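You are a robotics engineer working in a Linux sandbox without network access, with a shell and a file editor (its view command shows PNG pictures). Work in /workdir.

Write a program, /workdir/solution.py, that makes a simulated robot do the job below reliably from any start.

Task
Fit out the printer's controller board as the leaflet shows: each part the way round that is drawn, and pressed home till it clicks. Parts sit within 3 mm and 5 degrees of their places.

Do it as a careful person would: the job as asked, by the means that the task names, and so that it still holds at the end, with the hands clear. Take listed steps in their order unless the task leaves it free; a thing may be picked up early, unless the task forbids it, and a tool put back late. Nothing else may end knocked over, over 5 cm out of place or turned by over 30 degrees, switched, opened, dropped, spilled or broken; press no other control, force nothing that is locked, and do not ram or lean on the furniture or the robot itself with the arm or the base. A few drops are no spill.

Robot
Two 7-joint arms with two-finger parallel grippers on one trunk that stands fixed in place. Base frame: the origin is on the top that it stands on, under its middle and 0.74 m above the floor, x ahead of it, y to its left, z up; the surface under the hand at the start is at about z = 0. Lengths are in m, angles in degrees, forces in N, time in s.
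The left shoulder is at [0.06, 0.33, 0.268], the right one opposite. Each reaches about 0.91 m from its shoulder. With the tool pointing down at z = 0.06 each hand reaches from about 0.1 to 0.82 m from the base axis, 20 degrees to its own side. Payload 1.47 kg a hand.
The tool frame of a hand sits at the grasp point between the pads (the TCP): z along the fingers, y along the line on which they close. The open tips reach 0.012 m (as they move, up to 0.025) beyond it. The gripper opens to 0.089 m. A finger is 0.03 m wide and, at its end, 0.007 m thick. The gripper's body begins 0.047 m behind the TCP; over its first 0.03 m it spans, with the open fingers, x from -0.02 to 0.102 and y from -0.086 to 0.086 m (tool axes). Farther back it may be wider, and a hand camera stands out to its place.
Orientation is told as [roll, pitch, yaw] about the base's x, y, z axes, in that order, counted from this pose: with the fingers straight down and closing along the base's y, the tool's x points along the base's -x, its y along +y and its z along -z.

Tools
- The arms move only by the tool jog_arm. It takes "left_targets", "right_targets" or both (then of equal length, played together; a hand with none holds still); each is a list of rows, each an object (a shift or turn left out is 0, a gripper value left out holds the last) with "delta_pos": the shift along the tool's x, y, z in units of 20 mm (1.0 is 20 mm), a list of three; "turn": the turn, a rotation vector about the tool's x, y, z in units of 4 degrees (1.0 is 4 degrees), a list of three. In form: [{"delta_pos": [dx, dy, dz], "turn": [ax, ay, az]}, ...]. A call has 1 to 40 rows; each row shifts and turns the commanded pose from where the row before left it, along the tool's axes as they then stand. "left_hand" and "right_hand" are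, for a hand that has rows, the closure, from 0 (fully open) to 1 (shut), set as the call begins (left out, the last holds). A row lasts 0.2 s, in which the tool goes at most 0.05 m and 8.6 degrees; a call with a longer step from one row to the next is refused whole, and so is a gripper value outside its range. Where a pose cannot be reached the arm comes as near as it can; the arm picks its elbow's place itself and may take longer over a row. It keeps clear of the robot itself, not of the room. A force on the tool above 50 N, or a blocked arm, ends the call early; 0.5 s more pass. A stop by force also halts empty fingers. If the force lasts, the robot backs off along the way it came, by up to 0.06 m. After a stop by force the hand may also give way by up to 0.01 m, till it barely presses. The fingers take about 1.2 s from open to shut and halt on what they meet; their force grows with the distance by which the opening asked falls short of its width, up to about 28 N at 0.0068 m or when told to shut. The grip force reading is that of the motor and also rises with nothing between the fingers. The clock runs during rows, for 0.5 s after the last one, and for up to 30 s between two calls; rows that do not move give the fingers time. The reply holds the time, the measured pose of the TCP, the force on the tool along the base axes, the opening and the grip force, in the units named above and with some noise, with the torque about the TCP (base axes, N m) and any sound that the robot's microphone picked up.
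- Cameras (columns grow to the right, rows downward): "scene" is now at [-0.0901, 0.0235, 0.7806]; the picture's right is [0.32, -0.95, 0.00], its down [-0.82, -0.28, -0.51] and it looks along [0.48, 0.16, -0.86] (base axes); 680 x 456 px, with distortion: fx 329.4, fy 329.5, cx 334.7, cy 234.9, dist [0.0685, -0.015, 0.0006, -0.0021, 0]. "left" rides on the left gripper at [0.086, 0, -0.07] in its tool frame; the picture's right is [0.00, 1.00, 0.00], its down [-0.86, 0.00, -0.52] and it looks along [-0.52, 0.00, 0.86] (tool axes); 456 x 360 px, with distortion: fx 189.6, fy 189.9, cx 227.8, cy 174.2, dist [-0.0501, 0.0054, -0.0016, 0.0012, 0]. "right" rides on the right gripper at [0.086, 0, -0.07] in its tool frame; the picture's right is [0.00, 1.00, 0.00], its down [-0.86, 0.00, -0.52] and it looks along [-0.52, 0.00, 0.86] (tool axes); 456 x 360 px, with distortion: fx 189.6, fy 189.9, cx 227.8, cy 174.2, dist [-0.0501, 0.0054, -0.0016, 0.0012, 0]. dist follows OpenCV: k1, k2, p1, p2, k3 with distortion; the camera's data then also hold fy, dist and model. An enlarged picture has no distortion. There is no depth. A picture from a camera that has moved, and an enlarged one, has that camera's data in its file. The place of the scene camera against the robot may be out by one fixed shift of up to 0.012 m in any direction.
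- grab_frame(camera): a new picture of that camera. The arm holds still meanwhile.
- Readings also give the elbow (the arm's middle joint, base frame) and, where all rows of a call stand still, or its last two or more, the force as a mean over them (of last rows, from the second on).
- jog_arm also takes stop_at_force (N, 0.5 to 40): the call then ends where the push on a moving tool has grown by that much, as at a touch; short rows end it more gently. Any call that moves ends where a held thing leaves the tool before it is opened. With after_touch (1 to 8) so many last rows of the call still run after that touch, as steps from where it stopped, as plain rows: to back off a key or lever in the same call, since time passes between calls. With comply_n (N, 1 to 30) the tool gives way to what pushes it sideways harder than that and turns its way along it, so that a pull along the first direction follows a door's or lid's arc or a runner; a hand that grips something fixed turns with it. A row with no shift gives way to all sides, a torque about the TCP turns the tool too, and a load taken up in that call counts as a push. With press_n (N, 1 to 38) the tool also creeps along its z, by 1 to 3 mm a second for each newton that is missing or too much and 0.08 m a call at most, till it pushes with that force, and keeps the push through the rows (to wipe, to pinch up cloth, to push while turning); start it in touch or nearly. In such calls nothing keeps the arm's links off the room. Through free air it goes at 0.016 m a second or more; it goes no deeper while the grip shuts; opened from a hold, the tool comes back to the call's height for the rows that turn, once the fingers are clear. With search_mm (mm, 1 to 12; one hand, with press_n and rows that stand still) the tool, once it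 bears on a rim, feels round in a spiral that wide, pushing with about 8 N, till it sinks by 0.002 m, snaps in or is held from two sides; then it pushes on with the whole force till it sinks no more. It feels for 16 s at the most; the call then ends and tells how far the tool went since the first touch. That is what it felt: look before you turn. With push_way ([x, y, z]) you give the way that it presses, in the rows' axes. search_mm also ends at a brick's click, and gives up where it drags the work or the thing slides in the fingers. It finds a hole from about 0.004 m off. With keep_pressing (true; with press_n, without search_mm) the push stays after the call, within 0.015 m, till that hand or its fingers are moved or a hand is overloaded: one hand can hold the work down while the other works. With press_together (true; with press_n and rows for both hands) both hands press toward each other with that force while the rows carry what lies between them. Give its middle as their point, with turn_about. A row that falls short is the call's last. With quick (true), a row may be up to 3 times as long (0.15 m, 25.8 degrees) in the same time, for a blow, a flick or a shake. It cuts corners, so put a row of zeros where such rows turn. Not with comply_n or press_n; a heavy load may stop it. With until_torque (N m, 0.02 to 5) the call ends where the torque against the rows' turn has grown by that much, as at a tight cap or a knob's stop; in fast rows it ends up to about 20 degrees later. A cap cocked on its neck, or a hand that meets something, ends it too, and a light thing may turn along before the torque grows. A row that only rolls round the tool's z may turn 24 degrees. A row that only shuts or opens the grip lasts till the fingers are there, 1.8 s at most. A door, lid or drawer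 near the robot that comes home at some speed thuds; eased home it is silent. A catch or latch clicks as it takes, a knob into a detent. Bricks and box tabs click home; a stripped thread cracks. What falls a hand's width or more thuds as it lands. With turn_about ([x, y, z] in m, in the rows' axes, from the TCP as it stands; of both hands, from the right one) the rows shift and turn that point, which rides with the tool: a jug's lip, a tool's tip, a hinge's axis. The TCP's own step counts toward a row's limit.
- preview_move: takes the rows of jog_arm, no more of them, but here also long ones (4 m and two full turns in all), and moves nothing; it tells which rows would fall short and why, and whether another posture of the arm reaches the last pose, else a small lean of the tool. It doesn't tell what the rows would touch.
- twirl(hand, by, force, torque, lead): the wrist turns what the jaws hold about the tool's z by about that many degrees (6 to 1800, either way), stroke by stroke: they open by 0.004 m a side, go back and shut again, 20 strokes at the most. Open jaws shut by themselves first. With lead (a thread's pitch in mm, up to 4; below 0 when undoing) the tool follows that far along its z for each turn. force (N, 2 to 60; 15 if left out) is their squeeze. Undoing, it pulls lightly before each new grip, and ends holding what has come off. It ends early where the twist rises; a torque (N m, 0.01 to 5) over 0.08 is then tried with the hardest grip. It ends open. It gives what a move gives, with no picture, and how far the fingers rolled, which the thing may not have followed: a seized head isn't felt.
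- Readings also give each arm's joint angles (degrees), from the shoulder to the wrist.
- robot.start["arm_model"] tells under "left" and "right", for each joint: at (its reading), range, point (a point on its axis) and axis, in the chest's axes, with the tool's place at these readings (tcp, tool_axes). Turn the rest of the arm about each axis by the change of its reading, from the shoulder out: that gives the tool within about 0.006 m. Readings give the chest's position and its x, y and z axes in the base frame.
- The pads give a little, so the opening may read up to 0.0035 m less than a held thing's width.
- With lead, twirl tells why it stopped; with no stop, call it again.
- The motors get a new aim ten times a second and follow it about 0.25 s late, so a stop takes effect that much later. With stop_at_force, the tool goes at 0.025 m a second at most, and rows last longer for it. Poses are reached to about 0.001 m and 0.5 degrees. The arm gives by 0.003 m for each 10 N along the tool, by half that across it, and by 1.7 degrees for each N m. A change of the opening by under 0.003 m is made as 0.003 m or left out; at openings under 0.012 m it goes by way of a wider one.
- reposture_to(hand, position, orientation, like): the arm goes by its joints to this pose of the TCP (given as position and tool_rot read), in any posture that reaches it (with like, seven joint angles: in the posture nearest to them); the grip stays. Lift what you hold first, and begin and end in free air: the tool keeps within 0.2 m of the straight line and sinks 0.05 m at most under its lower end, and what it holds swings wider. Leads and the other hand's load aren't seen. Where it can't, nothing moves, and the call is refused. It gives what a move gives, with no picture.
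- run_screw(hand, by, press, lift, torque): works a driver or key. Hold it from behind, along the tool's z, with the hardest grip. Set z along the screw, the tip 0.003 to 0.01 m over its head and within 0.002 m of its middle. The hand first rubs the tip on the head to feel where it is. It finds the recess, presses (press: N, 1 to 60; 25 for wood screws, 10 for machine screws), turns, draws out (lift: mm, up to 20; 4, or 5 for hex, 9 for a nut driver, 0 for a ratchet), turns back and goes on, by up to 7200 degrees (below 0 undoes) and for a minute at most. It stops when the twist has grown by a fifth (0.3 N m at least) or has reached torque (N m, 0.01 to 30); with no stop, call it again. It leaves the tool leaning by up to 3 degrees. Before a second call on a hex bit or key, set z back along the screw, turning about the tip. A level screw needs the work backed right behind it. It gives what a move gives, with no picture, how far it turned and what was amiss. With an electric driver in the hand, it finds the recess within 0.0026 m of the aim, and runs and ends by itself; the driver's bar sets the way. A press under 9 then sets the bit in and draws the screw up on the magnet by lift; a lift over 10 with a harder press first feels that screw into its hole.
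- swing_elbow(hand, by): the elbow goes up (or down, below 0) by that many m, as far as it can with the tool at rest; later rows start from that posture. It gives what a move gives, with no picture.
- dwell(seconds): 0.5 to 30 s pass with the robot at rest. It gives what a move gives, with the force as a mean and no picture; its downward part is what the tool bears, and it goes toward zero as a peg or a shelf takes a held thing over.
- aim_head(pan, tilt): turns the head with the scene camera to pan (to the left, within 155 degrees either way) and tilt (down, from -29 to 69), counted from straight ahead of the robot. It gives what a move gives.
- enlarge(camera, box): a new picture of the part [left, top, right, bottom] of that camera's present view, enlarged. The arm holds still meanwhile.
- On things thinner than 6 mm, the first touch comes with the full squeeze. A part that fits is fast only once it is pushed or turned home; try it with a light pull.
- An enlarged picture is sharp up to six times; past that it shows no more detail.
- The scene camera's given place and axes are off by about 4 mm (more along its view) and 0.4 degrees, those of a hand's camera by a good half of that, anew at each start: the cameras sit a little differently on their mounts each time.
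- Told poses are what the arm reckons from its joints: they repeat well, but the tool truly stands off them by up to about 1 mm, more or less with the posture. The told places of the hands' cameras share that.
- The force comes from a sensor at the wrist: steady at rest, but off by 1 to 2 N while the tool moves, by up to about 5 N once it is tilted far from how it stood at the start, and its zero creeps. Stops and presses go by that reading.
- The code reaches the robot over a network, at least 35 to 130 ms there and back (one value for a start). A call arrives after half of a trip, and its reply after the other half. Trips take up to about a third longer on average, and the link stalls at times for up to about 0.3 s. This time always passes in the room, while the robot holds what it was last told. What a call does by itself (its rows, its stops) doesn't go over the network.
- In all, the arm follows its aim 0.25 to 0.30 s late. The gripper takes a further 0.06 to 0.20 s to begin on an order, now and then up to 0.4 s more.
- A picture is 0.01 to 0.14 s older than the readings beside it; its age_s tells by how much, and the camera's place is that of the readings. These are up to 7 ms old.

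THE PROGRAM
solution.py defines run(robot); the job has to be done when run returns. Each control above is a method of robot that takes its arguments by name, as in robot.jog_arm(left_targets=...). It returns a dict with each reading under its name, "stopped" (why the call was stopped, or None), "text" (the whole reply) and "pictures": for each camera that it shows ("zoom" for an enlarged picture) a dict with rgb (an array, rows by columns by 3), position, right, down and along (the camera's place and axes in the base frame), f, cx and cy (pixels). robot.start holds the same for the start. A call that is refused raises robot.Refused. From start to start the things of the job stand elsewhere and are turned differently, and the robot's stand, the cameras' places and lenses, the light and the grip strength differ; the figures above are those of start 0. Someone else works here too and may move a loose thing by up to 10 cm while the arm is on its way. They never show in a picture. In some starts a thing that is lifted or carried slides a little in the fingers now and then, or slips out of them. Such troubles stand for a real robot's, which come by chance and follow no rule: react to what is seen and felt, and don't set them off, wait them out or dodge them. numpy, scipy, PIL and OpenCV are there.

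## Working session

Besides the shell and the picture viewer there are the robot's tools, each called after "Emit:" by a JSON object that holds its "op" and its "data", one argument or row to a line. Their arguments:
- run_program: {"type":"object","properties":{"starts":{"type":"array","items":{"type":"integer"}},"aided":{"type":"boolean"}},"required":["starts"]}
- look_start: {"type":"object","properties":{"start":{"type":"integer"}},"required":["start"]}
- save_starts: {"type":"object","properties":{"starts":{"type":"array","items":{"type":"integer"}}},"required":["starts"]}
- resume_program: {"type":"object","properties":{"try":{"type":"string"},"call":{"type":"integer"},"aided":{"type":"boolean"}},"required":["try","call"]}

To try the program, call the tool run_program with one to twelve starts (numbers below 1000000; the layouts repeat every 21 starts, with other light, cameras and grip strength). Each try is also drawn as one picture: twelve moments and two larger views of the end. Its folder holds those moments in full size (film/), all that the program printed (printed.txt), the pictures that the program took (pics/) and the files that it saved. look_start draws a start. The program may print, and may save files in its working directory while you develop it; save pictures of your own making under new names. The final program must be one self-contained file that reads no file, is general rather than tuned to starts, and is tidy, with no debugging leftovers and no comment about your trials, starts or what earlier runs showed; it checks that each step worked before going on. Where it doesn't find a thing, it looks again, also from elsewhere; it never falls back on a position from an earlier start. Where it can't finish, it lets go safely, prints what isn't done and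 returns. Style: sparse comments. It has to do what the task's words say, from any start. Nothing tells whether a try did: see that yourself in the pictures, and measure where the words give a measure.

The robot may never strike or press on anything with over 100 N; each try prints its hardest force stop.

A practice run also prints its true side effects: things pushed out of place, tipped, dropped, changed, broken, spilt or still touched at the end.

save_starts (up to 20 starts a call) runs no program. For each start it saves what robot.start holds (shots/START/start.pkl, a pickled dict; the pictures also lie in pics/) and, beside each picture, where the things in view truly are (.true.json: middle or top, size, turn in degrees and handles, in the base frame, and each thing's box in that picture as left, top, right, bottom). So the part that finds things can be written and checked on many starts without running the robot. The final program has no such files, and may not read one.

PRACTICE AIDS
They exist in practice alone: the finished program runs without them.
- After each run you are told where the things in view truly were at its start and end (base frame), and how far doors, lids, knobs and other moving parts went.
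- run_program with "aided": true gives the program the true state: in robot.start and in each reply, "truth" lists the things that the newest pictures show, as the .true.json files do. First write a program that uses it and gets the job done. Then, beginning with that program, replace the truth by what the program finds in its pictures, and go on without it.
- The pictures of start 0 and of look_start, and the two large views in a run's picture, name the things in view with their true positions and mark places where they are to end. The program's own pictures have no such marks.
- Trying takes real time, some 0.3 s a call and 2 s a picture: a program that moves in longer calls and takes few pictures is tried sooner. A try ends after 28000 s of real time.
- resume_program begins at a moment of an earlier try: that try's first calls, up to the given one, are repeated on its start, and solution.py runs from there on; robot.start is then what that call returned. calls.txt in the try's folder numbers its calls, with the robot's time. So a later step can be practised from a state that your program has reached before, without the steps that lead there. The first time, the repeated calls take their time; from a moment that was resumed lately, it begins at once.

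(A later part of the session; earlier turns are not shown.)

```bash
cd /workdir && cat src/a_head.py src/d_things.py src/g_rig.py
```

```text
"""Fits out the printer's controller board as its leaflet shows."""
import collections
import functools
import itertools

import cv2
import numpy as np
from scipy.spatial.transform import Rotation

MM = 0.001
X, Y, Z = np.eye(3)


# ---------------------------------------------------------------- geometry

def rot(axis, deg):
    """Rotation (or a stack of them) about the x, y or z axis, given as 0, 1 or 2."""
    a = np.radians(deg)
    c, s = np.cos(a), np.sin(a)
    i, j = (axis + 1) % 3, (axis + 2) % 3
    R = np.zeros(np.shape(a) + (3, 3))
    R[..., axis, axis] = 1
    R[..., i, i], R[..., j, j], R[..., i, j], R[..., j, i] = c, c, -s, s
    return R


def pose(R=np.eye(3), p=(0, 0, 0)):
    T = np.zeros(np.broadcast_shapes(np.shape(R)[:-2], np.shape(p)[:-1]) + (4, 4))
    T[..., :3, :3], T[..., :3, 3], T[..., 3, 3] = R, p, 1
    return T


def inv(T):
    Rt = np.swapaxes(T[..., :3, :3], -1, -2)
    return pose(Rt, -(Rt @ T[..., :3, 3:])[..., 0])


def apply(T, pts):
    return np.asarray(pts) @ np.swapaxes(T[..., :3, :3], -1, -2) + (T[..., None, :3, 3] if T.ndim > 2 else T[:3, 3])


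def shifted(T, d):
    return pose(T[..., :3, :3], T[..., :3, 3] + d)


def flat(x, y, yaw, z=0.0):
    return pose(rot(2, yaw), np.stack(np.broadcast_arrays(x, y, z), -1))


def norm(v):
    return np.sqrt(np.einsum('...i,...i', v, v))


def unit(v):
    return v / (norm(v)[..., None] + 1e-12)


def angle(Ta, Tb):
    c = ((Ta[..., :3, :3] * Tb[..., :3, :3]).sum((-1, -2)) - 1) / 2
    return np.degrees(np.arccos(np.clip(c, -1, 1)))


def gap(Ta, Tb):
    return norm(Ta[..., :3, 3] - Tb[..., :3, 3])


def heading(T):
    return np.degrees(np.arctan2(T[1, 0], T[0, 0]))


def wrap(deg):
    return (deg + 180) % 360 - 180


def between(Ta, Tb, f):
    turn = Rotation.from_matrix(Ta[:3, :3].T @ Tb[:3, :3]).as_rotvec()
    f = np.asarray(f, float)[:, None]
    return pose(Ta[:3, :3] @ Rotation.from_rotvec(f * turn).as_matrix(), Ta[:3, 3] + f * (Tb[:3, 3] - Ta[:3, 3]))


def grid(*axes):
    return np.stack(np.meshgrid(*axes, indexing='ij'), -1).reshape(-1, len(axes))


def corners(lo, hi):
    return grid(*np.transpose([lo, hi]))




# ---------------------------------------------------------------- the things of the job

def headers(gauge):
    pins = [box('gold', 0.9, 0.9, (0, 6.3), (x, (i - 3.5) * 2.54)) for x in (-gauge, gauge) for i in range(8)]
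    return pins + [box('black', 2.5, 20.3, (6.3, 8.6), (x, 0)) for x in (-gauge, gauge)]


def driver(*heat_sink):
    return Shape(1.3, *headers(6.35), box('purple', 15.2, 20.4, (8.6, 10.2)), disc('metal', 4.3, (10.2, 11.9), (0, -7)),
                 *[box('blue', x, (-3.1, 9.9), z) for x, z in heat_sink])


def radio():
    return [*headers(7.6), box('red', 17.9, (-16.1, 11.9), (8.6, 10.2)), box('metal', 14.6, (-4.6, 10.3), (10.2, 15.2))]


def card(*contacts):
    label = [box(colour, 19, (-1.07, -1.07), z) for colour, z in (('white', (13.2, 24.1)), ('orange', (24.1, 29.4)))]
    return [box('black', 24, 2.1, (0, 32)), *label, *[box('gold', x, (1.07, 1.07), (0.7, 6)) for x in contacts]]


def terminal(colour, poles):
    width = 5.08 * poles
    levers = [box('metal', 3, 2.6, (21.4, 22.2), (x, y)) for x in spaced(-width / 2, width / 2, 5.08) for y in (-4.4, 4.4)]
    return [box(colour, width - 1.3, 8, (0, 7.5), bevel=(0.6, 0.6, 0)), box(colour, width + 0.9, 14, (7.5, 21.4), bevel=0.6), *levers]


def socket(colour, at, size, top, mouth, slots=(0,)):
    return [box(colour, *size, (PCB, top), at)] + [box('black', *mouth, (top + 0.02,) * 2, (at[0] + x, at[1])) for x in slots]


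def board():
    solids = [box('metal', 210, 122.5, (0, 30.9)), box('metal', 221, 133, (30.9, 33.4), bevel=(0, 0, 6)),
              box('lacquer', 212.4, 126.2, (PCB - 1.6, PCB)), box('black', 15.6, 15.6, (PCB, 43.7), (-4, -5))]
    for x in range(-56, 57, 28):
        solids += socket('black', (x, 35), (19.4, 24.3), 50.5, (2.7, 20.5), (-6.35, 6.35))
        solids.append(disc('metal', 6.3, (PCB, 48), (x, 55)))
    solids += socket('black', (62, -5), (21.9, 24.3), 50.5, (2.7, 20.5), (-7.6, 7.6))
    solids += socket('metal', (-66, -5), (29.7, 7.9), 54.3, (25.6, 3.5))
    solids += socket('orange', (-76, -43), (35.2, 13.8), 51.1, (29.8, 8.9))
    for x in (-36, -5):
        solids += socket('green', (x, -43), (19.65, 13.8), 51.1, (15.1, 8.9))
    for x in (24, 50):
        solids += socket('black', (x, -43), (8.1, 20.9), 50.5, (2.7, 16.4))
    solids += socket('black', (82, -43), (16.8, 17.7), 50.5, (2.7, 13.9), (-5, 5))
    return solids + [disc('black', 5.7, (PCB, 86.5), (x, 35)) for x in (-88, 88)]


def bridge():
    solids = [box('orange', 198, 46, (0, 7.5), bevel=(0, 0, 7))]
    for side in (-1, 1):
        solids += [box('black', 39.7, 39.7, (7.5, 17.7), (42 * side, 0), (0, 0, 2.6)),
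                   disc('yellow', 14, (17.75, 17.75), (42 * side, 0)), disc('black', 37.5, (-0.02, -0.02), (42 * side, 0)),
                   *[disc('black', 6.6, (z, z), (88 * side, 0)) for z in (-0.02, 7.52)]]
    return solids


def leaflet():
    drawings = [(-137, 215, 75, 38), (2, 213, 75, 36), (138, 213, 75, 36), (-140, 124, 75, 36), (-14, 126, 105, 46),
                (140, 120, 70, 32), (-135, 34, 62, 28), (0, 42, 85, 36), (135, 30, 115, 42)]
    cells = [box('white', 135, 87.5, (2.05, 2.05), (x, y)) for x, y in ((-135.5, 49.5), (135.5, 49.5), (0, 137), (-135.5, 224.5), (135.5, 224.5))]
    return [box('white', 426, (0, 300), (0, 2)), box('orange', 112, 22, (2.1, 2.1), (135, 63)), *cells,
            *[box('green', w, h, (2.1, 2.1), (x, y)) for x, y, w, h in drawings]]


def holder():
    return [box('white', 144, 44, (0, 9.6)), *[box('black', 1.3, 15, (9.62, 9.62), (x, 0)) for x in (-55, -5.5)]]


def resting(shape, up, lean=0.0, lift=0.0):
    """The pose in which that axis of the shape points up and its middle is over the origin."""
    R = {'z': np.eye(3), '-z': rot(0, 180), 'x': rot(1, -90 + lean), '-x': rot(1, 90 - lean),
         'y': rot(0, 90 - lean), '-y': rot(0, -90 + lean)}[up]
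    low = min((corners(lo, hi) @ R[2]).min() for lo, hi in shape.bounds)
    return pose(R, -R @ shape.middle * (1, 1, 0) + (lift * MM - low) * Z)


class Kind:
    """A kind of thing. turns: in how many turns about its z it looks alike; ups: the axes that may point up as it lies,
    with a semicolon before the unusual ones. For the parts, in mm: seats: their places on the board, home and rim: the
    height of their foot when home and when it first touches, beside: a shift from the seat at which the foot lands on
    the rim, tops: how far up the part the finger tips may stay to fit it, waist: how far up a second hand may hold it.
    detail is the shape for close pictures, bulk the one for finding it among others.
    """

    def __init__(self, name, shape, colour, turns, ups, lean=0.0, seats=(), home=0.0, rim=0.0, beside=(0, 0), tops=(),
                 waist=0.0):
        self.name, self.colour, self.turns = name, colour, turns
        self.shape = self.detail = self.bulk = shape
        self.usual, self.rests = ([resting(shape, up, lean * ('x' in up)) for up in some.split()]
                                  for some in (ups.split(';')[0], ups.replace(';', '')))
        sides = [resting(shape, up) for up in ('z', 'x', 'y', '-z', '-x', '-y')[:{1: 6, 2: 4}.get(turns, 2)]]
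        self.sides = [side for side in sides if apply(side, shape.middle)[2] < 0.03]
        self.seats = [pose(p=np.array([x, y, home]) * MM) for x, y in seats]
        self.count, self.large = max(1, len(seats)), shape.radius > 0.05
        self.travel, self.beside = (rim - home) * MM, np.array([*beside, 0]) * MM
        self.tops, self.waist = np.array(tops) * MM, waist * MM
        self.alike = flat(0, 0, np.arange(turns) * 360 / turns)

    def rest_like(self, T):
        """The resting pose whose tilt is nearest to that of T."""
        return min((rest @ alike for rest in self.rests for alike in self.alike), key=lambda rest: norm(rest[2, :3] - T[2, :3]))


PCB = 41.4
DECK = PCB * MM
DRIVER = Kind('driver', driver((13.9, (10.2, 23))), 'blue', 1, 'x -x; z y -y -z', -3, [(x, 35) for x in range(-56, 57, 28)],
              44.3, 50.5, (2.8, 0), [13.8], 10.8)
DRIVER.detail = driver((13.9, (10.2, 11.8)), *[((x - 0.55, x + 0.55), (11.8, 23)) for x in np.linspace(-6.4, 6.4, 6)])
RADIO = Kind('radio', Shape(1.3, *radio()), 'red', 1, 'z; x -x -z -y', -17, [(62, -5)], 44.3, 50.5, (2.8, 0), [8, 11], 9)
RADIO.bulk = Shape(1.3, *radio()[16:])
CARD = Kind('card', Shape(1.5, *card(*[(x - 0.85, x + 0.85) for x in spaced(-10.2, 10.2, 2.55)])), 'black', 1, 'y -y', 0,
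            [(-66, -5)], 42, 54.3, (0, -2.9), [19], 15)
CARD.bulk = Shape(1.5, *card(19.6))
NARROW = Kind('narrow terminal', Shape(1.3, *terminal('green', 3)), 'green', 2, 'y; z x -z', 0, [(-36, -43), (-5, -43)],
              43.1, 51.1, (0, -4.5), [14.5], 12)
WIDE = Kind('wide terminal', Shape(1.5, *terminal('orange', 6)), 'orange', 2, 'y; z x -z', 0, [(-76, -43)],
            43.1, 51.1, (0, -4.5), [14.5], 12)
FUSE = Kind('fuse', Shape(1.1, box('blue', 4, 18.5, (6.4, 16.3)), box('blue', 5.3, 19.1, (16.3, 18.6)),
                          *[box('metal', 0.8, 5.2, (0, 6.4), (0, y)) for y in (-4.6, 4.6)]),
            'blue', 2, 'x; y -z', 4, [(24, -43), (50, -43)], 44.1, 50.5, (-2.7, 0), [14.3, 15.1], 12.1)
RELAY = Kind('relay', Shape(1.5, box('yellow', 15.3, 23, (6.8, 31), bevel=1), *[box('metal', 0.8, 12, (0, 6.8), (x, 0)) for x in (-5, 5)]),
             'yellow', 2, 'x; z y -z', 0, [(82, -43)], 43.7, 50.5, (2.5, 0), [19], 15.5)
PILLAR = Kind('pillar', Shape(1.2, disc('ivory', 15, (0, 36)), disc('white', 15, (36.02, 36.02)), disc('black', 6.5, (36.05, 36.05))),
              'white', 12, 'z; x', 0, [(-88, 35), (88, 35)], 41.7, 88, (0, 5.4), [23], 19)
BRIDGE = Kind('fan bridge', Shape(3.0, *bridge()), 'orange', 2, 'z; -z y', 0, [(0, 35)], 77.7, 88, (0, 7), [2.2])
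BOARD = Kind('board', Shape(2.5, *board()), 'green', 1, 'z')
HOLDER = Kind('holder', Shape(3.0, *holder(), box('black', 24, 2.1, (9.6, 36), (46.5, 0))), 'white', 1, 'z')
BARE_HOLDER = Shape(3.0, *holder())
LEAFLET = Kind('leaflet', Shape(16.0, *leaflet()), 'white', 1, 'z')
LEAFLET.usual = LEAFLET.rests = [pose(rot(0, 60), (0, -0.075, 0.002))]
STEPS = [DRIVER, RADIO, CARD, NARROW, WIDE, RELAY, FUSE, PILLAR, BRIDGE]
CARD_SLOT = pose(p=(0.0465, 0, 0.004))
LEDGES = {BOARD: (DECK, 0.051, 0.067), HOLDER: (0.0096,), BRIDGE: (0.0177,)}


class Thing:
    """One thing at the pose T. It moves with its base, if it has one.

    A vague one has only been seen from afar; a proven one has been seen closely or held. level is the height of the plane
    on which it lies flat, None if it doesn't. misses counts the vain attempts at it.
    """

    def __init__(self, kind, T, base=None, vague=False, level=0.0):
        self.kind, self.shape = kind, BARE_HOLDER if kind is HOLDER else kind.shape
        self.base, self.vague, self.proven, self.level, self.misses = base, vague, False, level, 0
        self.T = T

    @property
    def T(self):
        return self.base.T @ self.own if self.base else self.own

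    @T.setter
    def T(self, T):
        self.own = inv(self.base.T) @ T if self.base else T

    def rebase(self, base):
        self.base, self.T = base, self.T

    @property
    def middle(self):
        return apply(self.T, self.shape.middle)

    @property
    def lies_flat(self):
        return self.level is not None and not self.base

    @property
    def astray(self):
        return self.level != 0

    def flattened(self, level):
        """The nearest pose in which it rests on the plane at that height."""
        rest = self.kind.rest_like(self.T)
        M = self.T[:3, :3] @ rest[:3, :3].T
        return flat(*self.middle[:2], np.degrees(np.arctan2(M[1, 0] - M[0, 1], M[0, 0] + M[1, 1])), level) @ rest

    def settle(self):
        if self.lies_flat:
            self.T = self.flattened(self.level)


def tip_reach(width):
    """How far the finger tips stand beyond the TCP at this opening."""
    return np.sqrt(0.0549 ** 2 - ((width - 0.0176) / 2) ** 2) - 0.0296


@functools.lru_cache(64)
def fingers(width):
    tip, half, solids = tip_reach(width) / MM, width / MM / 2, []
    for s in (-1, 1):
        solids += [box('black', 29.1, (s * half, s * (half + 1.83)), (tip - 37.6, tip - 0.6), bevel=(0, 2.8, 0)),
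                   box('black', 32.1, (s * (half + 1.83), s * (half + 6.83)), (tip - 38.6, tip), bevel=(0, 3.3, 0)),
                   box('black', 17.4, (s * (half + 6.83), s * (half + 13.5)), (tip - 38.6, tip - 9.4), bevel=(0, 4, 0))]
    return Shape(1.2, *solids)


# ---------------------------------------------------------------- the robot

class Trouble(Exception):
    """A step did not go as planned."""
    weight = 1


class Absence(Trouble):
    """A long search found nothing."""
    weight = 9


class Refusal(Trouble):
    """The robot refused a call."""


def camera_pose(data):
    return pose(Rotation.from_matrix(np.transpose([data['right'], data['down'], data['along']])).as_matrix(), data['position'])


class Arm:
    """One arm with its hand and camera. It is the base of the thing that it holds.

    The tool follows its commanded pose (aim) in steps of about a millimetre, so moves are reckoned from the aim.
    """

    def __init__(self, rig, hand):
        self.rig, self.hand, self.holds_at = rig, hand, 0.0
        self.aim, self.rest, self.barred = self.T, PARK, []
        self.mount = inv(self.T) @ camera_pose(rig.read['pictures'][hand])

    def reading(self, name):
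        return np.array(self.rig.read[f'{self.hand}_{name}'], float)

    @property
    def T(self):
        return pose(Rotation.from_euler('xyz', self.reading('tool_rot'), degrees=True).as_matrix() @ DOWN, self.reading('position'))

    @property
    def q(self):
        return self.reading('joint angles')

    @property
    def width(self):
        return float(self.reading('width'))

    @property
    def force(self):
        return self.reading('contact_force')

    @property
    def other(self):
        return next(arm for arm in self.rig.arms if arm is not self)

    @property
    def load(self):
        return next((thing for thing in self.rig.things if thing.base is self), None)

    @property
    def hold(self):
        return Grip(self.load.own, self.holds_at, 0.0)

    def balls(self):
        """Balls that cover the hand and its load, in the tool's frame."""
        load = [place(self.load.own, load_balls(self.load.shape))] if self.load else []
        return np.vstack([hand_balls(self.width), *load])

    def space(self, *ignored, other=None):
        """The room of this arm, without the given things, and with the other arm parked or in the given posture."""
        mate, other = self.other.hand, self.other.rest if other is None else other
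        hand = place(forward(mate, other), hand_balls(self.other.width)[::2])
        things = [thing for thing in self.rig.things if thing not in ignored and thing.base not in self.rig.arms]
        load = self.other.load
        if load and load.kind.large and load not in ignored:
            hand = place(forward(mate, other), self.other.balls())
        balls = np.vstack([column_balls(mate), arm_balls(mate, other), hand])
        # The robot keeps its arms well off each other's shoulder.
        balls[:len(COLUMN) + len(LINKS[1]), 3] += 0 if self.rig.troubles % 2 else 0.015
        return Space(self.hand, things, balls, self.rig.area, self.barred)

    def command(self, tool, aim, **args):
        """Makes a move that is to end at this aim; returns why it stopped early, if it did."""
        reply = self.rig.call(tool, **args)
        stopped = reply['stopped']
        self.aim = self.T if stopped or any('out of reach' in key for key in reply) else aim
        if stopped and 'left the tool' in stopped:
            self.rig.call('dwell', seconds=0.8)
        for arm in self.rig.arms:
            if arm.load and arm.width < 0.4 * arm.holds_at:
                raise self.rig.lose(arm.load, 'slipped out of the fingers')
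        return stopped

    def jog(self, path=(), still=1, width=None, **options):
        poses = [self.aim, *path]
        steps = [inv(a) @ b for a, b in zip(poses, path)]
        rows = [{'delta_pos': (T[:3, 3] / 0.02).tolist(),
                 'turn': (Rotation.from_matrix(T[:3, :3]).as_rotvec(degrees=True) / 4).tolist()} for T in steps]
        if width is not None:
            options[f'{self.hand}_hand'] = float(np.clip(1 - width / OPEN, 0, 1))
        return self.command('jog_arm', poses[-1], **{f'{self.hand}_targets': rows + [{}] * still}, **options)

    def move(self, T, step=0.025, **options):
        n = int(np.clip(np.ceil(max(gap(self.aim, T) / step, angle(self.aim, T) / 6)), 1, 37))
        return self.jog(between(self.aim, T, np.arange(1, n + 1) / n), **options)

    def toward(self, T, **options):
        """A straight move through free air, as far as the arm gets."""
        stopped = self.move(T, **options)
        if stopped and 'left the tool' in stopped:
            stopped = self.move(T, **options)
        if stopped:
            self.barred.append(self.q)
            raise Trouble(stopped)

    def go(self, T, tolerance=1.3, **options):
        """A straight move through free air, corrected if the tool is not within tolerance (mm) of the pose."""
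        for _ in range(3):
            self.toward(T, **options)
            if gap(self.T, T) < tolerance * MM and angle(self.T, T) < 0.3 + 0.5 * tolerance:
                return
            note('resync', diff(T, self.T), v=2)  #D
            self.aim = self.T
        if gap(self.T, T) > (tolerance + 2) * MM:
            self.barred.append(self.q)
            raise Trouble('a pose is out of reach')

    def feel(self, T, step, force):
        """A slow straight move that ends at a touch; returns whether it touched."""
        way = unit((T - self.aim)[:3, 3])
        stopped = self.move(T, step, stop_at_force=force)
        if stopped and 'line' in stopped:
            self.aim = shifted(T, way * ((self.T - T)[:3, 3] @ way))
        return bool(stopped)

    def back_off(self, by):
        self.toward(backed(self.T, by), still=0)

    def grip(self, width):
        self.jog(width=width)

    def bear(self, force, zero):
        """Leans on what the tool touches so that it pushes back straight up with that force, allowing for the arm's give."""
        J, more = jacobian(self.hand, frames(self.hand, self.q)), force * Z - (self.force - zero)
        give = J @ J[:3].T @ more / 900 + np.r_[more * (0.13, 0.13, 0.26) * MM, 0, 0, 0]
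        T = pose(Rotation.from_rotvec(-give[3:]).as_matrix() @ self.aim[:3, :3], self.aim[:3, 3] - give[:3])
        return self.move(T, step=0.003, still=2)

    def rock(self, about, by):
        """Tips the tool to and fro about the x and the y axis of a frame, without lifting it."""
        tips = [pose(rot(axis, side * by)) for axis in (0, 1) for side in (1, 1, 0, -1, -1, 0)]
        return self.jog([about @ tip @ inv(about) @ self.aim for tip in tips], still=2)

    def relax(self):
        self.move(self.T, step=0.005)

    def reposture(self, q):
        """A straight move of the joints; returns whether the robot took it on."""
        T = forward(self.hand, q)
        turn = Rotation.from_matrix(T[:3, :3] @ DOWN).as_euler('xyz', degrees=True)
        try:
            stopped = self.command('reposture_to', T, hand=self.hand, position=T[:3, 3].tolist(),
                                   orientation=turn.tolist(), like=q.tolist())
        except Refusal:
            note('refused', self.hand[0], self.q, q)  #D
            return False
        note('rep', self.hand[0], q, 'off', np.abs(self.q - q).max(), T[:3, 3] * 1000, v=2)  #D
        if stopped:
            raise Trouble(stopped)
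        return True

    def edge_on(self, q):
        """Gets part of the way along a move of the joints that the robot refuses as a whole."""
        step = q - self.q
        while np.abs(step).max() > 20:
            step = step / 2
            if self.reposture(self.q + step):
                return
        note('trace', step)  #D
        stopped = self.jog(forward(self.hand, self.q + np.linspace(0, step, 13)[1:]), stop_at_force=10)
        if stopped:
            raise Trouble(stopped)

    def wend(self, q):
        """Goes to a posture by a clear way, and finds a new one where the robot refuses a leg or strays from it."""
        refused = []
        for _ in range(14):
            way = 0 < len(refused) < 3 and self.route(q, refused) or self.route(q)
            if not way:
                break
            for stop in [stop for a, b in zip([self.q, *way], way) for stop in legs(self.hand, a, b)]:
                if not self.reposture(stop):
                    refused.append((self.q, stop))
                    if len(refused) > 2:
                        self.edge_on(stop)
                    break
                if np.abs(self.q - stop).max() > 30:
                    break
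            if np.abs(self.q - q).max() <= 30 and gap(self.T, forward(self.hand, q)) < 0.015 and angle(self.T, forward(self.hand, q)) < 4:
                return
        raise Trouble('there is no clear way for the arm')

    def route(self, q, shunned=()):
        balls, space = self.balls(), self.space(other=self.other.q)
        tips = [[x, 0, 0.012, self.width / 2 + 0.016] for x in (-0.006, 0.006)]
        find = functools.partial(space.route, self.q, q, np.vstack([balls[balls[:, 3] > 0.01], tips]), self.rig.rng, shunned)
        return self.load and find(low=True) or find() or find(margin=0.014)

    def travel(self, q):
        """Goes to a posture; the other arm parks first if it is empty and in the way."""
        mate = self.other
        if not mate.load and not mate.parked():
            there = np.vstack([arm_balls(self.hand, q), place(forward(self.hand, q), self.balls())])
            if apart(there, np.vstack([arm_balls(mate.hand, mate.q), place(mate.T, mate.balls())])) < 0.2 or not self.route(q):
                mate.park()
        self.barred.append(q)
        self.wend(q)
        self.barred.pop()

    def parked(self):
        return np.abs(self.q - self.rest)[:6].max() < 15

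    def park(self):
        if not self.parked():
            self.wend(np.r_[self.rest[:6], np.clip(self.q[6], -120, 120)])

    def look(self, point, reach):
        """An enlarged picture of all within reach of a point."""
        lens = self.rig.lenses[self.hand]
        size = np.array(lens['rgb'].shape[1::-1])
        c = apply(inv(self.T @ self.mount), point)
        uv = c[:2] / max(c[2], 0.02)
        half = size * np.clip(reach / max(c[2], 0.02) * lens['f'] / size[1], 1 / 12, 0.49)
        centre = np.clip(uv * (1 + lens['dist'][0] * min(uv @ uv, 2)) * lens['f'] + (lens['cx'], lens['cy']), half, size - half)
        return self.rig.zoom(self.hand, np.r_[centre - half, centre + half])

    def calibrate(self):
        """Finds where the camera sits on the hand, from the edges of the fingers; if need be, against other backgrounds."""
        finds = []
        for turn in (0, 45, -90):
            if turn:
                self.toward(self.T @ pose(rot(2, turn)))
            views = []
            for width in (0.06, 0.02):
                self.jog(still=5, width=width)
                pic = self.look(apply(self.T, 0.01 * Z), width / 2 + 0.024).of(self)
                views.append((pic, fingers(round(self.width, 4))))
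            pic, shape = views[1]
            mid, shifts = apply(self.T, shape.middle), disc_of_shifts(0.007, 0.0007) @ pic.T[:3, :3].T
            for farther in np.arange(-9, 10, 3) * MM:
                T = slide(pic.window(mid, 0.05, 0.5 * MM), shape, shifted(self.T, farther * unit(mid - pic.eye)), shifts)[1]
                for slack in (1.5, 0.7):
                    T, found = fit(views, T, doubt((3, 3, 3), (0.25, 0.25, 0.25)), slack * MM, self.T)
                finds.append((found, inv(T) @ self.T @ self.mount))
            found, mount = max(finds, key=lambda find: find[0])
            note('mount', self.hand, diff(self.mount, mount), np.array([f[0] * 10 for f in finds]), found)  #D
            if found > 0.8:
                break
        # The fingers' rounded edges make them look nearer than they are.
        self.mount = shifted(mount, 1.5 * MM * unit(mount[:3, 3] - 0.02 * Z))


class Rig:
    """The robot, and what is known of the things around it."""

    def __init__(self, robot):
        self.robot, self.read, self.things = robot, dict(robot.start), []
        self.lenses, self.rng = dict(robot.start['pictures']), np.random.default_rng(0)
        self.arms = [Arm(self, hand) for hand in HANDS]
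        self.extent = [*SHOULDER.values(), *(arm.T[:3, 3] for arm in self.arms)]
        self.bare, self.unseen = np.zeros((2, 0, 3))
        self.skews, self.phantoms, self.last_seen = [], [], {}
        self.clicks = self.troubles = 0

    def call(self, tool, **args):
        try:
            reply = getattr(self.robot, tool)(**args)
        except self.robot.Refused as refusal:
            raise Refusal(f'{tool} was refused: {refusal}')
        self.read.update(reply)
        trace(self, tool, args, reply)  #D
        self.clicks += any(sound in str(reply.get('heard')) for sound in ('snap', 'click'))
        return reply

    def lose(self, thing, how):
        """Forgets where a thing is, so that it is sought anew; returns the trouble to raise."""
        if thing.proven or thing.kind not in self.last_seen:
            self.last_seen[thing.kind] = thing.middle * (1, 1, 0)
        if not thing.proven:
            self.phantoms.append(thing)
        self.unseen = self.last_seen[thing.kind] + disc_of_shifts(0.12, 0.04)
        self.things = [other for other in self.things if thing not in (other, other.base)]
        return Trouble(f'the {thing.kind.name} {how}')

    def count_troubles(self, count):
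        """The more has gone wrong with the part in hand, the more the choices are varied."""
        self.troubles = count
        for arm in self.arms:
            arm.rest = PARK_ASIDE if count % 4 > 1 else PARK
            if count % 4 == 0:
                arm.barred.clear()

    def jitter(self):
        return 0.5 * self.troubles * self.rng.random()

    def all(self, kind):
        return [thing for thing in self.things if thing.kind is kind]

    @property
    def board(self):
        return self.all(BOARD)[0]

    def on_board(self):
        return [thing for thing in self.things if thing.base and thing.base in self.all(BOARD)]

    @property
    def skew(self):
        """By how much the head's camera misplaces things on the table."""
        return np.mean(self.skews, 0) if self.skews else np.zeros(3)

    @property
    def area(self):
        """Points that span the work area."""
        return self.extent + [thing.middle for thing in self.things if thing.kind is not LEAFLET]

    def zoom(self, camera, box):
        data = self.call('enlarge', camera=camera, box=[int(v) for v in box])['pictures']['zoom']
        T = shifted(camera_pose(data), self.skew)
        blockers = {thing: (thing.shape, thing.T) for thing in self.things if thing.kind is not CARD}
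        balls = [np.array(FOOT + MAST[:3]) * MM * (1, 1, 1, 0.7)]
        for arm in self.arms:
            blockers[arm] = fingers(round(arm.width, 4)), arm.T
            hand, links = hand_balls(arm.width), arm_balls(arm.hand, arm.q)
            if arm.hand == camera:
                T, hand, links = arm.T @ arm.mount, hand[len(BODY):], links[:12]
            balls += [column_balls(arm.hand), place(arm.T, hand[hand[:, 3] > 0.01]), links]
        return Picture(np.ascontiguousarray(data['rgb']), data['f'], (data['cx'], data['cy']), T, blockers, np.vstack(balls))

    def overview(self, camera):
        """The view of a camera, enlarged three times; of a hand's camera, only what lies beyond the gripper."""
        size = np.array(self.lenses[camera]['rgb'].shape[1::-1])
        tiles = grid(range(3), range(3 if camera == 'scene' else 2)) * size * 0.325
        return stitch([self.zoom(camera, np.r_[corner, corner + size * 0.35]) for corner in tiles])
```

```bash
cd /workdir && cat src/i_plan.py src/l_main.py
```

```text
# ---------------------------------------------------------------- planning

PAD, PLATE = 0.0145, 0.016
Grip = collections.namedtuple('Grip', 'held width cost')
Reach = collections.namedtuple('Reach', 'arm grip opening q')


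def backed(T, by):
    return T @ pose(p=-by * Z)


def lowest(T, width):
    hand = place(T, hand_balls(width))
    return (hand[:, 2] - hand[:, 3]).min()


def effort(arm, q):
    return strain(arm.hand, q) + norm(q - arm.q) / 250


def clasp(shape, R, tip, cost):
    """The grip with the tool's axes R and the middle of its tips near a point, both in the thing's frame; None if poor."""
    pts = (np.vstack([shape.edges[:, :3], shape.faces[:, :3]]) - tip) @ R
    pts = pts[(np.abs(pts[:, 0]) < PAD) & (np.abs(pts[:, 1]) < 0.04) & (pts[:, 2] < -0.6 * MM)]
    if len(pts) < 8:
        return None
    lo, hi = pts[:, 1].min(), pts[:, 1].max()
    sides = [pts[np.abs(pts[:, 1] - end) < 0.8 * MM][:, ::2] for end in (lo, hi)]
    patch = (np.min([side.max(0) for side in sides], 0) - np.max([side.min(0) for side in sides], 0)) / MM
    if hi - lo > 0.06 or patch.min() < 0.8 or patch.max() < 3:
        return None
    tool = pose(R, tip + R @ (0, (lo + hi) / 2, -tip_reach(hi - lo)))
    return Grip(inv(tool), hi - lo, cost + 2 - np.prod(np.minimum(patch, 12)) ** 0.5 / 6)


def best_first(grips):
    return sorted(filter(None, grips), key=lambda grip: grip.cost)


@functools.lru_cache
def top_grips(kind):
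    """Grips from above, with which a part can be fitted."""
    grips = []
    for top, yaw, aside in itertools.product(kind.tops, range(0, 360, 30 if kind is PILLAR else 90), (0, 0.007, -0.007)):
        R = rot(2, yaw) @ DOWN
        if not (kind is CARD and yaw % 180 or kind is BRIDGE and aside):
            grips.append(clasp(kind.shape, R, top * Z + aside * R[:, 0], abs(aside) * 120))
    return best_first(grips)


def tip_height(thing, at):
    """How low the finger tips may go, and how low they need go, to take a loose thing at that place."""
    pts = apply(thing.T, thing.shape.edges[:, :3])
    height = pts[norm((pts - at)[:, :2]) < 0.04, 2]
    return max(height.min(), thing.level or 0) + np.clip(0.25 * np.ptp(height) - 0.001, 0.0003, 0.0025), height.max() - 0.02


def around(thing, things):
    return Space('left', [other for other in things if other is not thing], np.zeros((0, 4)), [thing.middle])


def free_grips(thing, others=()):
    """Grips for a thing however it lies, each as deep as the things around it allow."""
    T, shape, space, grips, lines = thing.T, thing.shape, around(thing, others), [], []
    large = thing.kind.large
    for axis in np.swapaxes(thing.kind.alike[:, :3, :3], 1, 2).reshape(-1, 3) @ T[:3, :3].T:
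        lines += [way for way in (axis, -axis) if abs(way[2]) < 0.75 and all(way @ line < 0.99 for line in lines)]
    asides = np.array([0, 20, -20, 42, -42, 70, -70] if large else range(-18, 19, 6)) * MM
    for across, tilt, aside in itertools.product(lines, (0, 15, -15, 30, -30, 45, -45), asides):
        down = unit(across * across[2] - Z)
        R = np.c_[np.cross(across, down), across, down] @ rot(1, tilt)
        tip = thing.middle + aside * (T[:3, 0] if large else np.cross(across, down))
        floor, enough = tip_height(thing, tip)
        tip += down * (max(floor + PLATE * abs(R[2, 0]), enough) - tip[2]) / down[2]
        for short in np.arange(0, 0.022, 0.0015):
            cost = np.degrees(np.arccos(min(-R[2, 2], 1))) / 15 + abs(aside) * 40 + short * 100
            grip = clasp(shape, T[:3, :3].T @ R, apply(inv(T), tip - short * R[:, 2]), cost)
            if fits(space, T @ inv(grip.held), grip.width, 0.006) if grip else not large:
                grips.append(grip)
                break
    return best_first(grips)


def fits(space, T, width, play):
    """Whether the hand has room at T to close from this play onto this width."""
    return lowest(T, width) > -0.5 * MM and min(space.hand_room(T, w, table=False) for w in (width, width + play)) > 0


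def low_grips(thing):
    """Grips for a thing that does not stand upright, which leave its top free for the other hand."""
    T, kind = thing.T, thing.kind
    if kind.large:
        return [grip for grip in free_grips(thing) if beside(grip, top_grips(kind))]
    tip = thing.middle + T[:3, 2] * (kind.waist - PLATE - kind.shape.middle[2])
    tip[2] = max(tip_height(thing, tip))
    tools = T[:3, :3].T @ rot(2, np.degrees(np.arctan2(T[1, 2], T[0, 2])) + np.array([0, 180])) @ DOWN
    return best_first(clasp(kind.shape, R, apply(inv(T), tip), 0) for R in tools if abs(R[2, 0]) > 0.9)


def beside(grip, takes):
    """Those of the grips for the other hand that this grip leaves room for."""
    giving = place(inv(grip.held), np.vstack([hand_balls(grip.width), hand_balls(grip.width + 0.008)]))
    return [take for take in takes if min(apart(place(backed(inv(take.held), by), hand_balls(take.width + 0.008)), giving)
                                          for by in (0, 0.02, 0.05)) > 0.3 * MM]


def upright(T):
    return T[2, 2] > 0.9


@functools.lru_cache
def stands(kind):
    """The ways in which a part can be laid down, each with whether it can then be taken up for good."""
    rests = [rest @ alike for rest in kind.rests for alike in kind.alike]
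    return [(rest, upright(rest) or bool(low_grips(Thing(kind, rest)))) for rest in rests]


def layings(kind, grip, onward=True):
    """The ways (rest, pose when let go) to lay a part down from this grip. It may be let go a little askew or high."""
    ways, most = [], 3 if kind.large else 20 if onward else 60
    for rest in (rest for rest, handy in stands(kind) if handy or not onward):
        down = (rest @ inv(grip.held))[:3, 2]
        lean, mid = np.degrees(np.arccos(np.clip(-down[2], -1, 1))), apply(rest, kind.shape.middle)
        askew = Rotation.from_rotvec(unit(np.cross(Z, down)) * np.clip(lean - 40, 0, most), degrees=True).as_matrix()
        freed = pose(askew, mid) @ shifted(rest, -mid)
        drop = max(-lowest(freed @ inv(grip.held), grip.width + 0.008), 0)
        if lean < 43 + most and drop < (0.007 if onward else 0.02):
            ways.append((lean + drop / MM + 30 * kind.large * (not upright(rest)), rest, shifted(freed, drop * Z)))
    return [way[1:] for way in sorted(ways, key=lambda way: way[0])]


def approach(space, T, width, rise, table=True, way=None):
    """Poses from T back along the tool's axis, or another way, if the hand is clear at all of them."""
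    path = shifted(T, np.linspace(0, rise, 5)[:, None] * (-T[:3, 2] if way is None else way))
    room = space.hand_room(path, width, table)
    return path[::2] if room[0] > 0 and room[1:].min() > 0.001 and room[-1] > 0.008 else None


def reach(arm, thing, grip, T=None):
    """How the arm comes at a thing on the table (or at T, where it will lie) for this grip; None if it can't."""
    space, tool = arm.space(thing), (thing.T if T is None else T) @ inv(grip.held)
    if norm(tool[:3, 3] - SHOULDER[arm.hand]) > 0.98 or T is None and not fits(space, tool, grip.width, 0):
        return None
    for play in (0.012, 0.007, 0.004):
        path = approach(space, tool, grip.width + play + 0.002, 0.105, table=False)
        if path is not None:
            qs = space.stance(path, arm.q, grip.width)
            return None if qs is None else Reach(arm, grip._replace(cost=grip.cost + 1 - 80 * play), grip.width + play, qs[-1])
    return None


def dragging(rig, thing):
    """How shut finger tips can slide a hemmed-in thing to where it can be gripped: (arm, tool poses, posture); or None."""
    space, grips = around(thing, rig.things), free_grips(thing)[:12]
    pts = apply(thing.T, thing.shape.rough.faces[:, :3])
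    top, body = pose(p=np.r_[thing.middle[:2], pts[:, 2].max()]), np.c_[0.9 * pts + 0.1 * thing.middle, np.zeros(len(pts))]
    tips = [top @ pose(rot(2, yaw) @ DOWN) @ pose(p=(aside, 0, -tip_reach(0)))
            for aside in (0, 0.007, -0.007, 0.014, -0.014) for yaw in range(0, 360, 15)]
    tips = [tip for tip in tips if space.hand_room(tip, 0, False) > 0.0005]
    steps = grid(*[np.arange(-0.096, 0.097, 0.006)] * 2, np.arange(-45, 46, 15))
    for step in sorted(steps[norm(steps[:, :2]) > 0.009], key=lambda step: norm(step * (1, 1, 0.0004))):
        moves = top @ flat(*np.linspace(0, step, 9).T) @ inv(top)
        off_board = (np.abs(apply(inv(rig.board.T) @ moves[-1], thing.middle)[:2]) > (0.098, 0.055)).any()
        if off_board and thing.middle[2] > DECK or space.room(place(moves[1:], body), False).min() <= 0:
            continue
        if all(space.hand_room(shifted(moves[-1] @ thing.T @ inv(grip.held), 0.003 * Z), grip.width + 0.01, False) < 0.003 for grip in grips):
            continue
        for tip, arm in itertools.product((tip for tip in tips if space.hand_room(moves @ tip, 0, False).min() > 0.0005), rig.arms):
            down = approach(arm.space(thing), tip, 0, 0.105, False)
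            qs = None if down is None else arm.space(thing).stance([*down[::-1], *moves[::4] @ tip], arm.q, 0)
            if qs is not None:
                return arm, moves @ tip, qs[0]
    return None


def seatings(arm, kind, seat, grip):
    """Yields the ways (pose of the part, posture over it) in which the arm can bring a part home in this grip."""
    space, square = arm.space(), grip.held[2, 2] < -0.96 and norm(inv(grip.held)[:2, 3]) < 0.015
    for T in arm.rig.board.T @ seat @ kind.alike:
        tool = T @ inv(grip.held)
        path = approach(space, tool, grip.width + 0.003, kind.travel + 0.07, way=Z) if square else None
        qs = None if path is None else space.stance(path, arm.q, grip.width)
        if qs is not None:
            yield T, qs[-1]


def open_spots(rig, spots, cost, *ignored):
    """The best few of these places on the table, by their cost and the room around them, with that room."""
    things = [thing for thing in rig.things if thing not in ignored and thing.base not in rig.arms]
    room = Space('left', things, np.vstack([column_balls(hand) for hand in HANDS]), rig.area).room
    room = np.min([room(np.c_[spots + z * Z, np.zeros(len(spots))][:, None], False) for z in (0.01, 0.1)], 0)
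    chosen = []
    for i in np.argsort(cost - np.minimum(room, 0.085) + rig.rng.normal(0, 0.002 + 0.005 * rig.troubles, len(cost))):
        if len(chosen) < 12 and all(norm(spots[i] - p) > 0.05 for p, _ in chosen):
            chosen.append((spots[i], room[i]))
    return chosen


def meeting(giver, thing, grip, takes):
    """Yields where the other arm can take the part over, in one of the given grips: (giver's posture, Reach)."""
    taker, shape, takes = giver.other, thing.shape, beside(grip, takes)
    if not takes:
        return
    spaces = giver.space(thing), taker.space(thing)
    body, inward = hand_balls(0.03)[:len(BODY)], -np.sign(SHOULDER[giver.hand][1])
    spots = grid(np.arange(0.3, 0.6, 0.03), np.arange(-0.15, 0.16, 0.03), [0])
    for spot, room in open_spots(giver.rig, spots, 0.3 * norm(spots - 0.42 * X), thing)[:5]:
        for ahead, roll in itertools.product((-0.2, -0.7, 0.3), (0, 20, -20)):
            aims = unit(np.array([[ahead, inward, -1], [ahead, -inward, -1]])) @ rot(0, roll)
            R = Rotation.align_vectors([*aims, Z], [grip.held[2, :3], -Z, grip.held[0, :3]], (1, 1, 0.01))[0].as_matrix()
            T = pose(R, spot + ((0.13 if room > 0.04 else 0.18) + 0.12 * thing.kind.large) * Z - R @ shape.middle)
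            path = approach(spaces[0], T @ inv(grip.held), grip.width + 0.008, 0.09)
            qs = None if path is None or spaces[0].hand_room(path[0], 0.04) < 0.025 else spaces[0].stance(path, giver.q, grip.width)
            if qs is None:
                continue
            space = taker.space(thing)
            space.balls = np.vstack([space.balls, arm_balls(giver.hand, qs[0]) + (0, 0, 0, 0.01), place(path[0], body)])
            for take in takes[:4]:
                way = approach(space, T @ inv(take.held), take.width + 0.008, 0.07)
                ts = None if way is None or spaces[1].hand_room(way[0], 0.04) < 0.025 else space.stance(way, taker.q, take.width)
                if ts is not None:
                    yield qs[0], Reach(taker, take, take.width + 0.008, ts[-1])


class Plan:
    """The choices for bringing a part of one kind to one seat."""

    def __init__(self, rig, kind, seat):
        self.rig, self.kind, self.seat = rig, kind, seat
        self.takes, self.known = functools.lru_cache(self.takes), {}

    def takes(self, arm):
        """The grips in which this arm can fit the part; their cost includes its strain in doing so."""
        grips = []
        for grip in top_grips(self.kind):
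            strains = [strain(arm.hand, q) for _, q in itertools.islice(seatings(arm, self.kind, self.seat, grip), 2)]
            grips.append(strains and grip._replace(cost=grip.cost + 0.6 * min(strains)))
        return best_first(grips)

    def recall(self, key, work):
        """The result of some work, which is done only once for each key."""
        key = tuple(part.round(3).tobytes() if isinstance(part, np.ndarray) else part for part in key)
            self.known[key] = work()

    def last_pick(self, thing, laid=None):
        """The best pick of the thing, as it lies or will be laid, from which it gets to the seat without being put down."""
        T, arms = thing.T if laid is None else laid, self.rig.arms
        if upright(T):
            return next(self.ranked(thing, [(arm, grip) for arm in arms for grip in self.takes(arm)], laid), None)

        def passes(way):
            return self.recall((way.arm, way.grip.held), lambda: any(meeting(way.arm, thing, way.grip, self.takes(way.arm.other))))

        grips = self.recall((T[2],), lambda: low_grips(Thing(self.kind, T)))
        options = [(arm, grip._replace(cost=grip.cost + self.takes(arm.other)[0].cost))
                   for grip in grips for arm in arms if self.takes(arm.other)]
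        return next(filter(passes, self.ranked(thing, options, laid)), None)

    def ranked(self, thing, options, T=None):
        """Yields the ways to come at the thing for these arms and grips, the better ones first."""
        ways = filter(None, (reach(arm, thing, grip, T) for arm, grip in sorted(options, key=lambda option: option[1].cost)))
        while some := list(itertools.islice(ways, 8)):
            yield from sorted(some, key=lambda way: way.grip.cost + 0.6 * effort(way.arm, way.q) + self.rig.jitter())

    def lay_by(self, arm, thing, grip, onward=True):
        """Where to lay the thing, held in this grip, so that it can go on to the seat: (rest, pose, Reach); or None."""
        spots = self.rig.bare
        far = np.array([norm((spots - SHOULDER[hand])[:, :2]) for hand in HANDS])
        cost = 0.15 * norm(spots - 0.36 * X) + 0.5 * np.maximum(far.max(0) - 0.58, 0.28 - far.min(0)).clip(0)
        spots = [spot for spot, room in open_spots(self.rig, spots, cost, thing) if room > 0.02 + thing.shape.radius]
        for (rest, freed), spot in itertools.product(layings(self.kind, grip, onward)[:2], spots):
            for turn in flat(spot[0], spot[1], self.rig.rng.permutation(np.arange(0, 360, 45))):
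                way = reach(arm, thing, grip, turn @ freed)
                if way and (not onward or self.last_pick(thing, turn @ rest)):
                    return turn @ rest, turn @ freed, way
        return None

    def pick(self, things):
        """Which of the things to take up, and how: for good if that can be done, else to lay it somewhere handier."""
        for thing in things:
            way = self.last_pick(thing) if self.kind.large or not thing.astray else None
            if way:
                return thing, way
        grips = functools.lru_cache(lambda thing: free_grips(thing, self.rig.things))
        for onward, thing in itertools.product((True, False), things):
            options = [(arm, grip) for grip in grips(thing) if layings(self.kind, grip, onward) for arm in self.rig.arms]
            for way in itertools.islice(self.ranked(thing, options), 8):
                if self.lay_by(way.arm, thing, way.grip, onward):
                    return thing, way
        return things[0], None


# ---------------------------------------------------------------- the job

def get_ready(rig):
    """Lifts the hands, calibrates their cameras and finds the things."""
    rows = {f'{arm.hand}_targets': [{'delta_pos': [0, 0, (arm.T[2, 3] - 0.4) / 0.08]}] * 4 for arm in rig.arms}
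    rig.call('jog_arm', **rows)
    for arm in rig.arms:
        arm.aim = arm.T
        arm.calibrate()
    for view in ((10, 56), (30, 50), (-15, 50)):
        if missing(rig, BOARD) or missing(rig, LEAFLET):
            survey(rig, *view)
    if missing(rig, BOARD):
        raise Trouble('the board is not to be seen')


def withdraw(rig):
    """Takes the hands out of close quarters after something went wrong."""
    for arm in sorted(rig.arms, key=lambda arm: bool(arm.load)):
        try:
            if not arm.load and arm.width > MM and arm.reading('grip_force') > 5:
                arm.grip(arm.width + 0.008)
            hand, mate = (place(one.T, one.balls()) for one in (arm, arm.other))
            room = min(apart(hand, mate), arm.space().room(hand) - 0.02)
            if room < 0.02 or room < 0.08 and arm.space().hand_room(backed(arm.T, 0.08), arm.width) > room + 0.02:
                arm.back_off(0.08)
        except Trouble as trouble:
            note('while withdrawing', trouble)  #D
            continue


def advance(rig, plan):
    """Takes the next step toward having a part on the plan's seat."""
    arm = next((arm for arm in rig.arms if arm.load), None)
    if not arm:
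        return fetch(rig, plan)
    if arm.load.misses < 3 and (plan.kind.large or not arm.load.astray):
        ways = list(seatings(arm, plan.kind, plan.seat, arm.hold))
        if ways:
            return insert(arm, *min(ways, key=lambda way: effort(arm, way[1]) + rig.jitter()))
        ways = list(itertools.islice(meeting(arm, arm.load, arm.hold, plan.takes(arm.other)), 10))
        if ways:
            return hand_over(arm, *min(ways, key=lambda way: effort(arm, way[0]) + effort(arm.other, way[1].q) + 2 * way[1].grip.cost))
    return put_down(arm, plan)


def fitted(rig, kind):
    return sum(thing.kind is kind for thing in rig.on_board())


def fill(rig, kind, seat):
    """Gets one more part of this kind home, on that seat."""
    count = fitted(rig, kind)
    rig.count_troubles(0)
    note('==', kind.name, count, 'real', int(time.time() - _D['t0']))  #D
    for _ in range(50):
        try:
            advance(rig, Plan(rig, kind, seat))
        except Trouble as trouble:
            note('TROUBLE', trouble)  #D
            rig.count_troubles(rig.troubles + trouble.weight)
            withdraw(rig)
            if rig.troubles > 16:
                raise trouble
        if fitted(rig, kind) > count:
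            return
    raise Trouble(f'no {kind.name} could be fitted')


def finish(rig):
    """Lays down whatever is still held, and takes the hands away."""
    for arm in sorted(rig.arms, key=lambda arm: not arm.load):
        for _ in range(3):
            try:
                if arm.load:
                    put_down(arm, Plan(rig, arm.load.kind, None), onward=False)
                arm.park()
                break
            except Trouble:
                withdraw(rig)


def run(robot):
    rig = Rig(robot)
    try:
        get_ready(rig)
        for kind in STEPS:
            for seat in kind.seats:
                fill(rig, kind, seat)
    except Trouble as trouble:
        print(f'Stopped: {trouble}.')
    finish(rig)
    left = [f'{kind.count - fitted(rig, kind)} {kind.name}' for kind in STEPS if fitted(rig, kind) < kind.count]
    print(f'Not fitted: {", ".join(left)}.' if left else 'All parts are fitted.')
```

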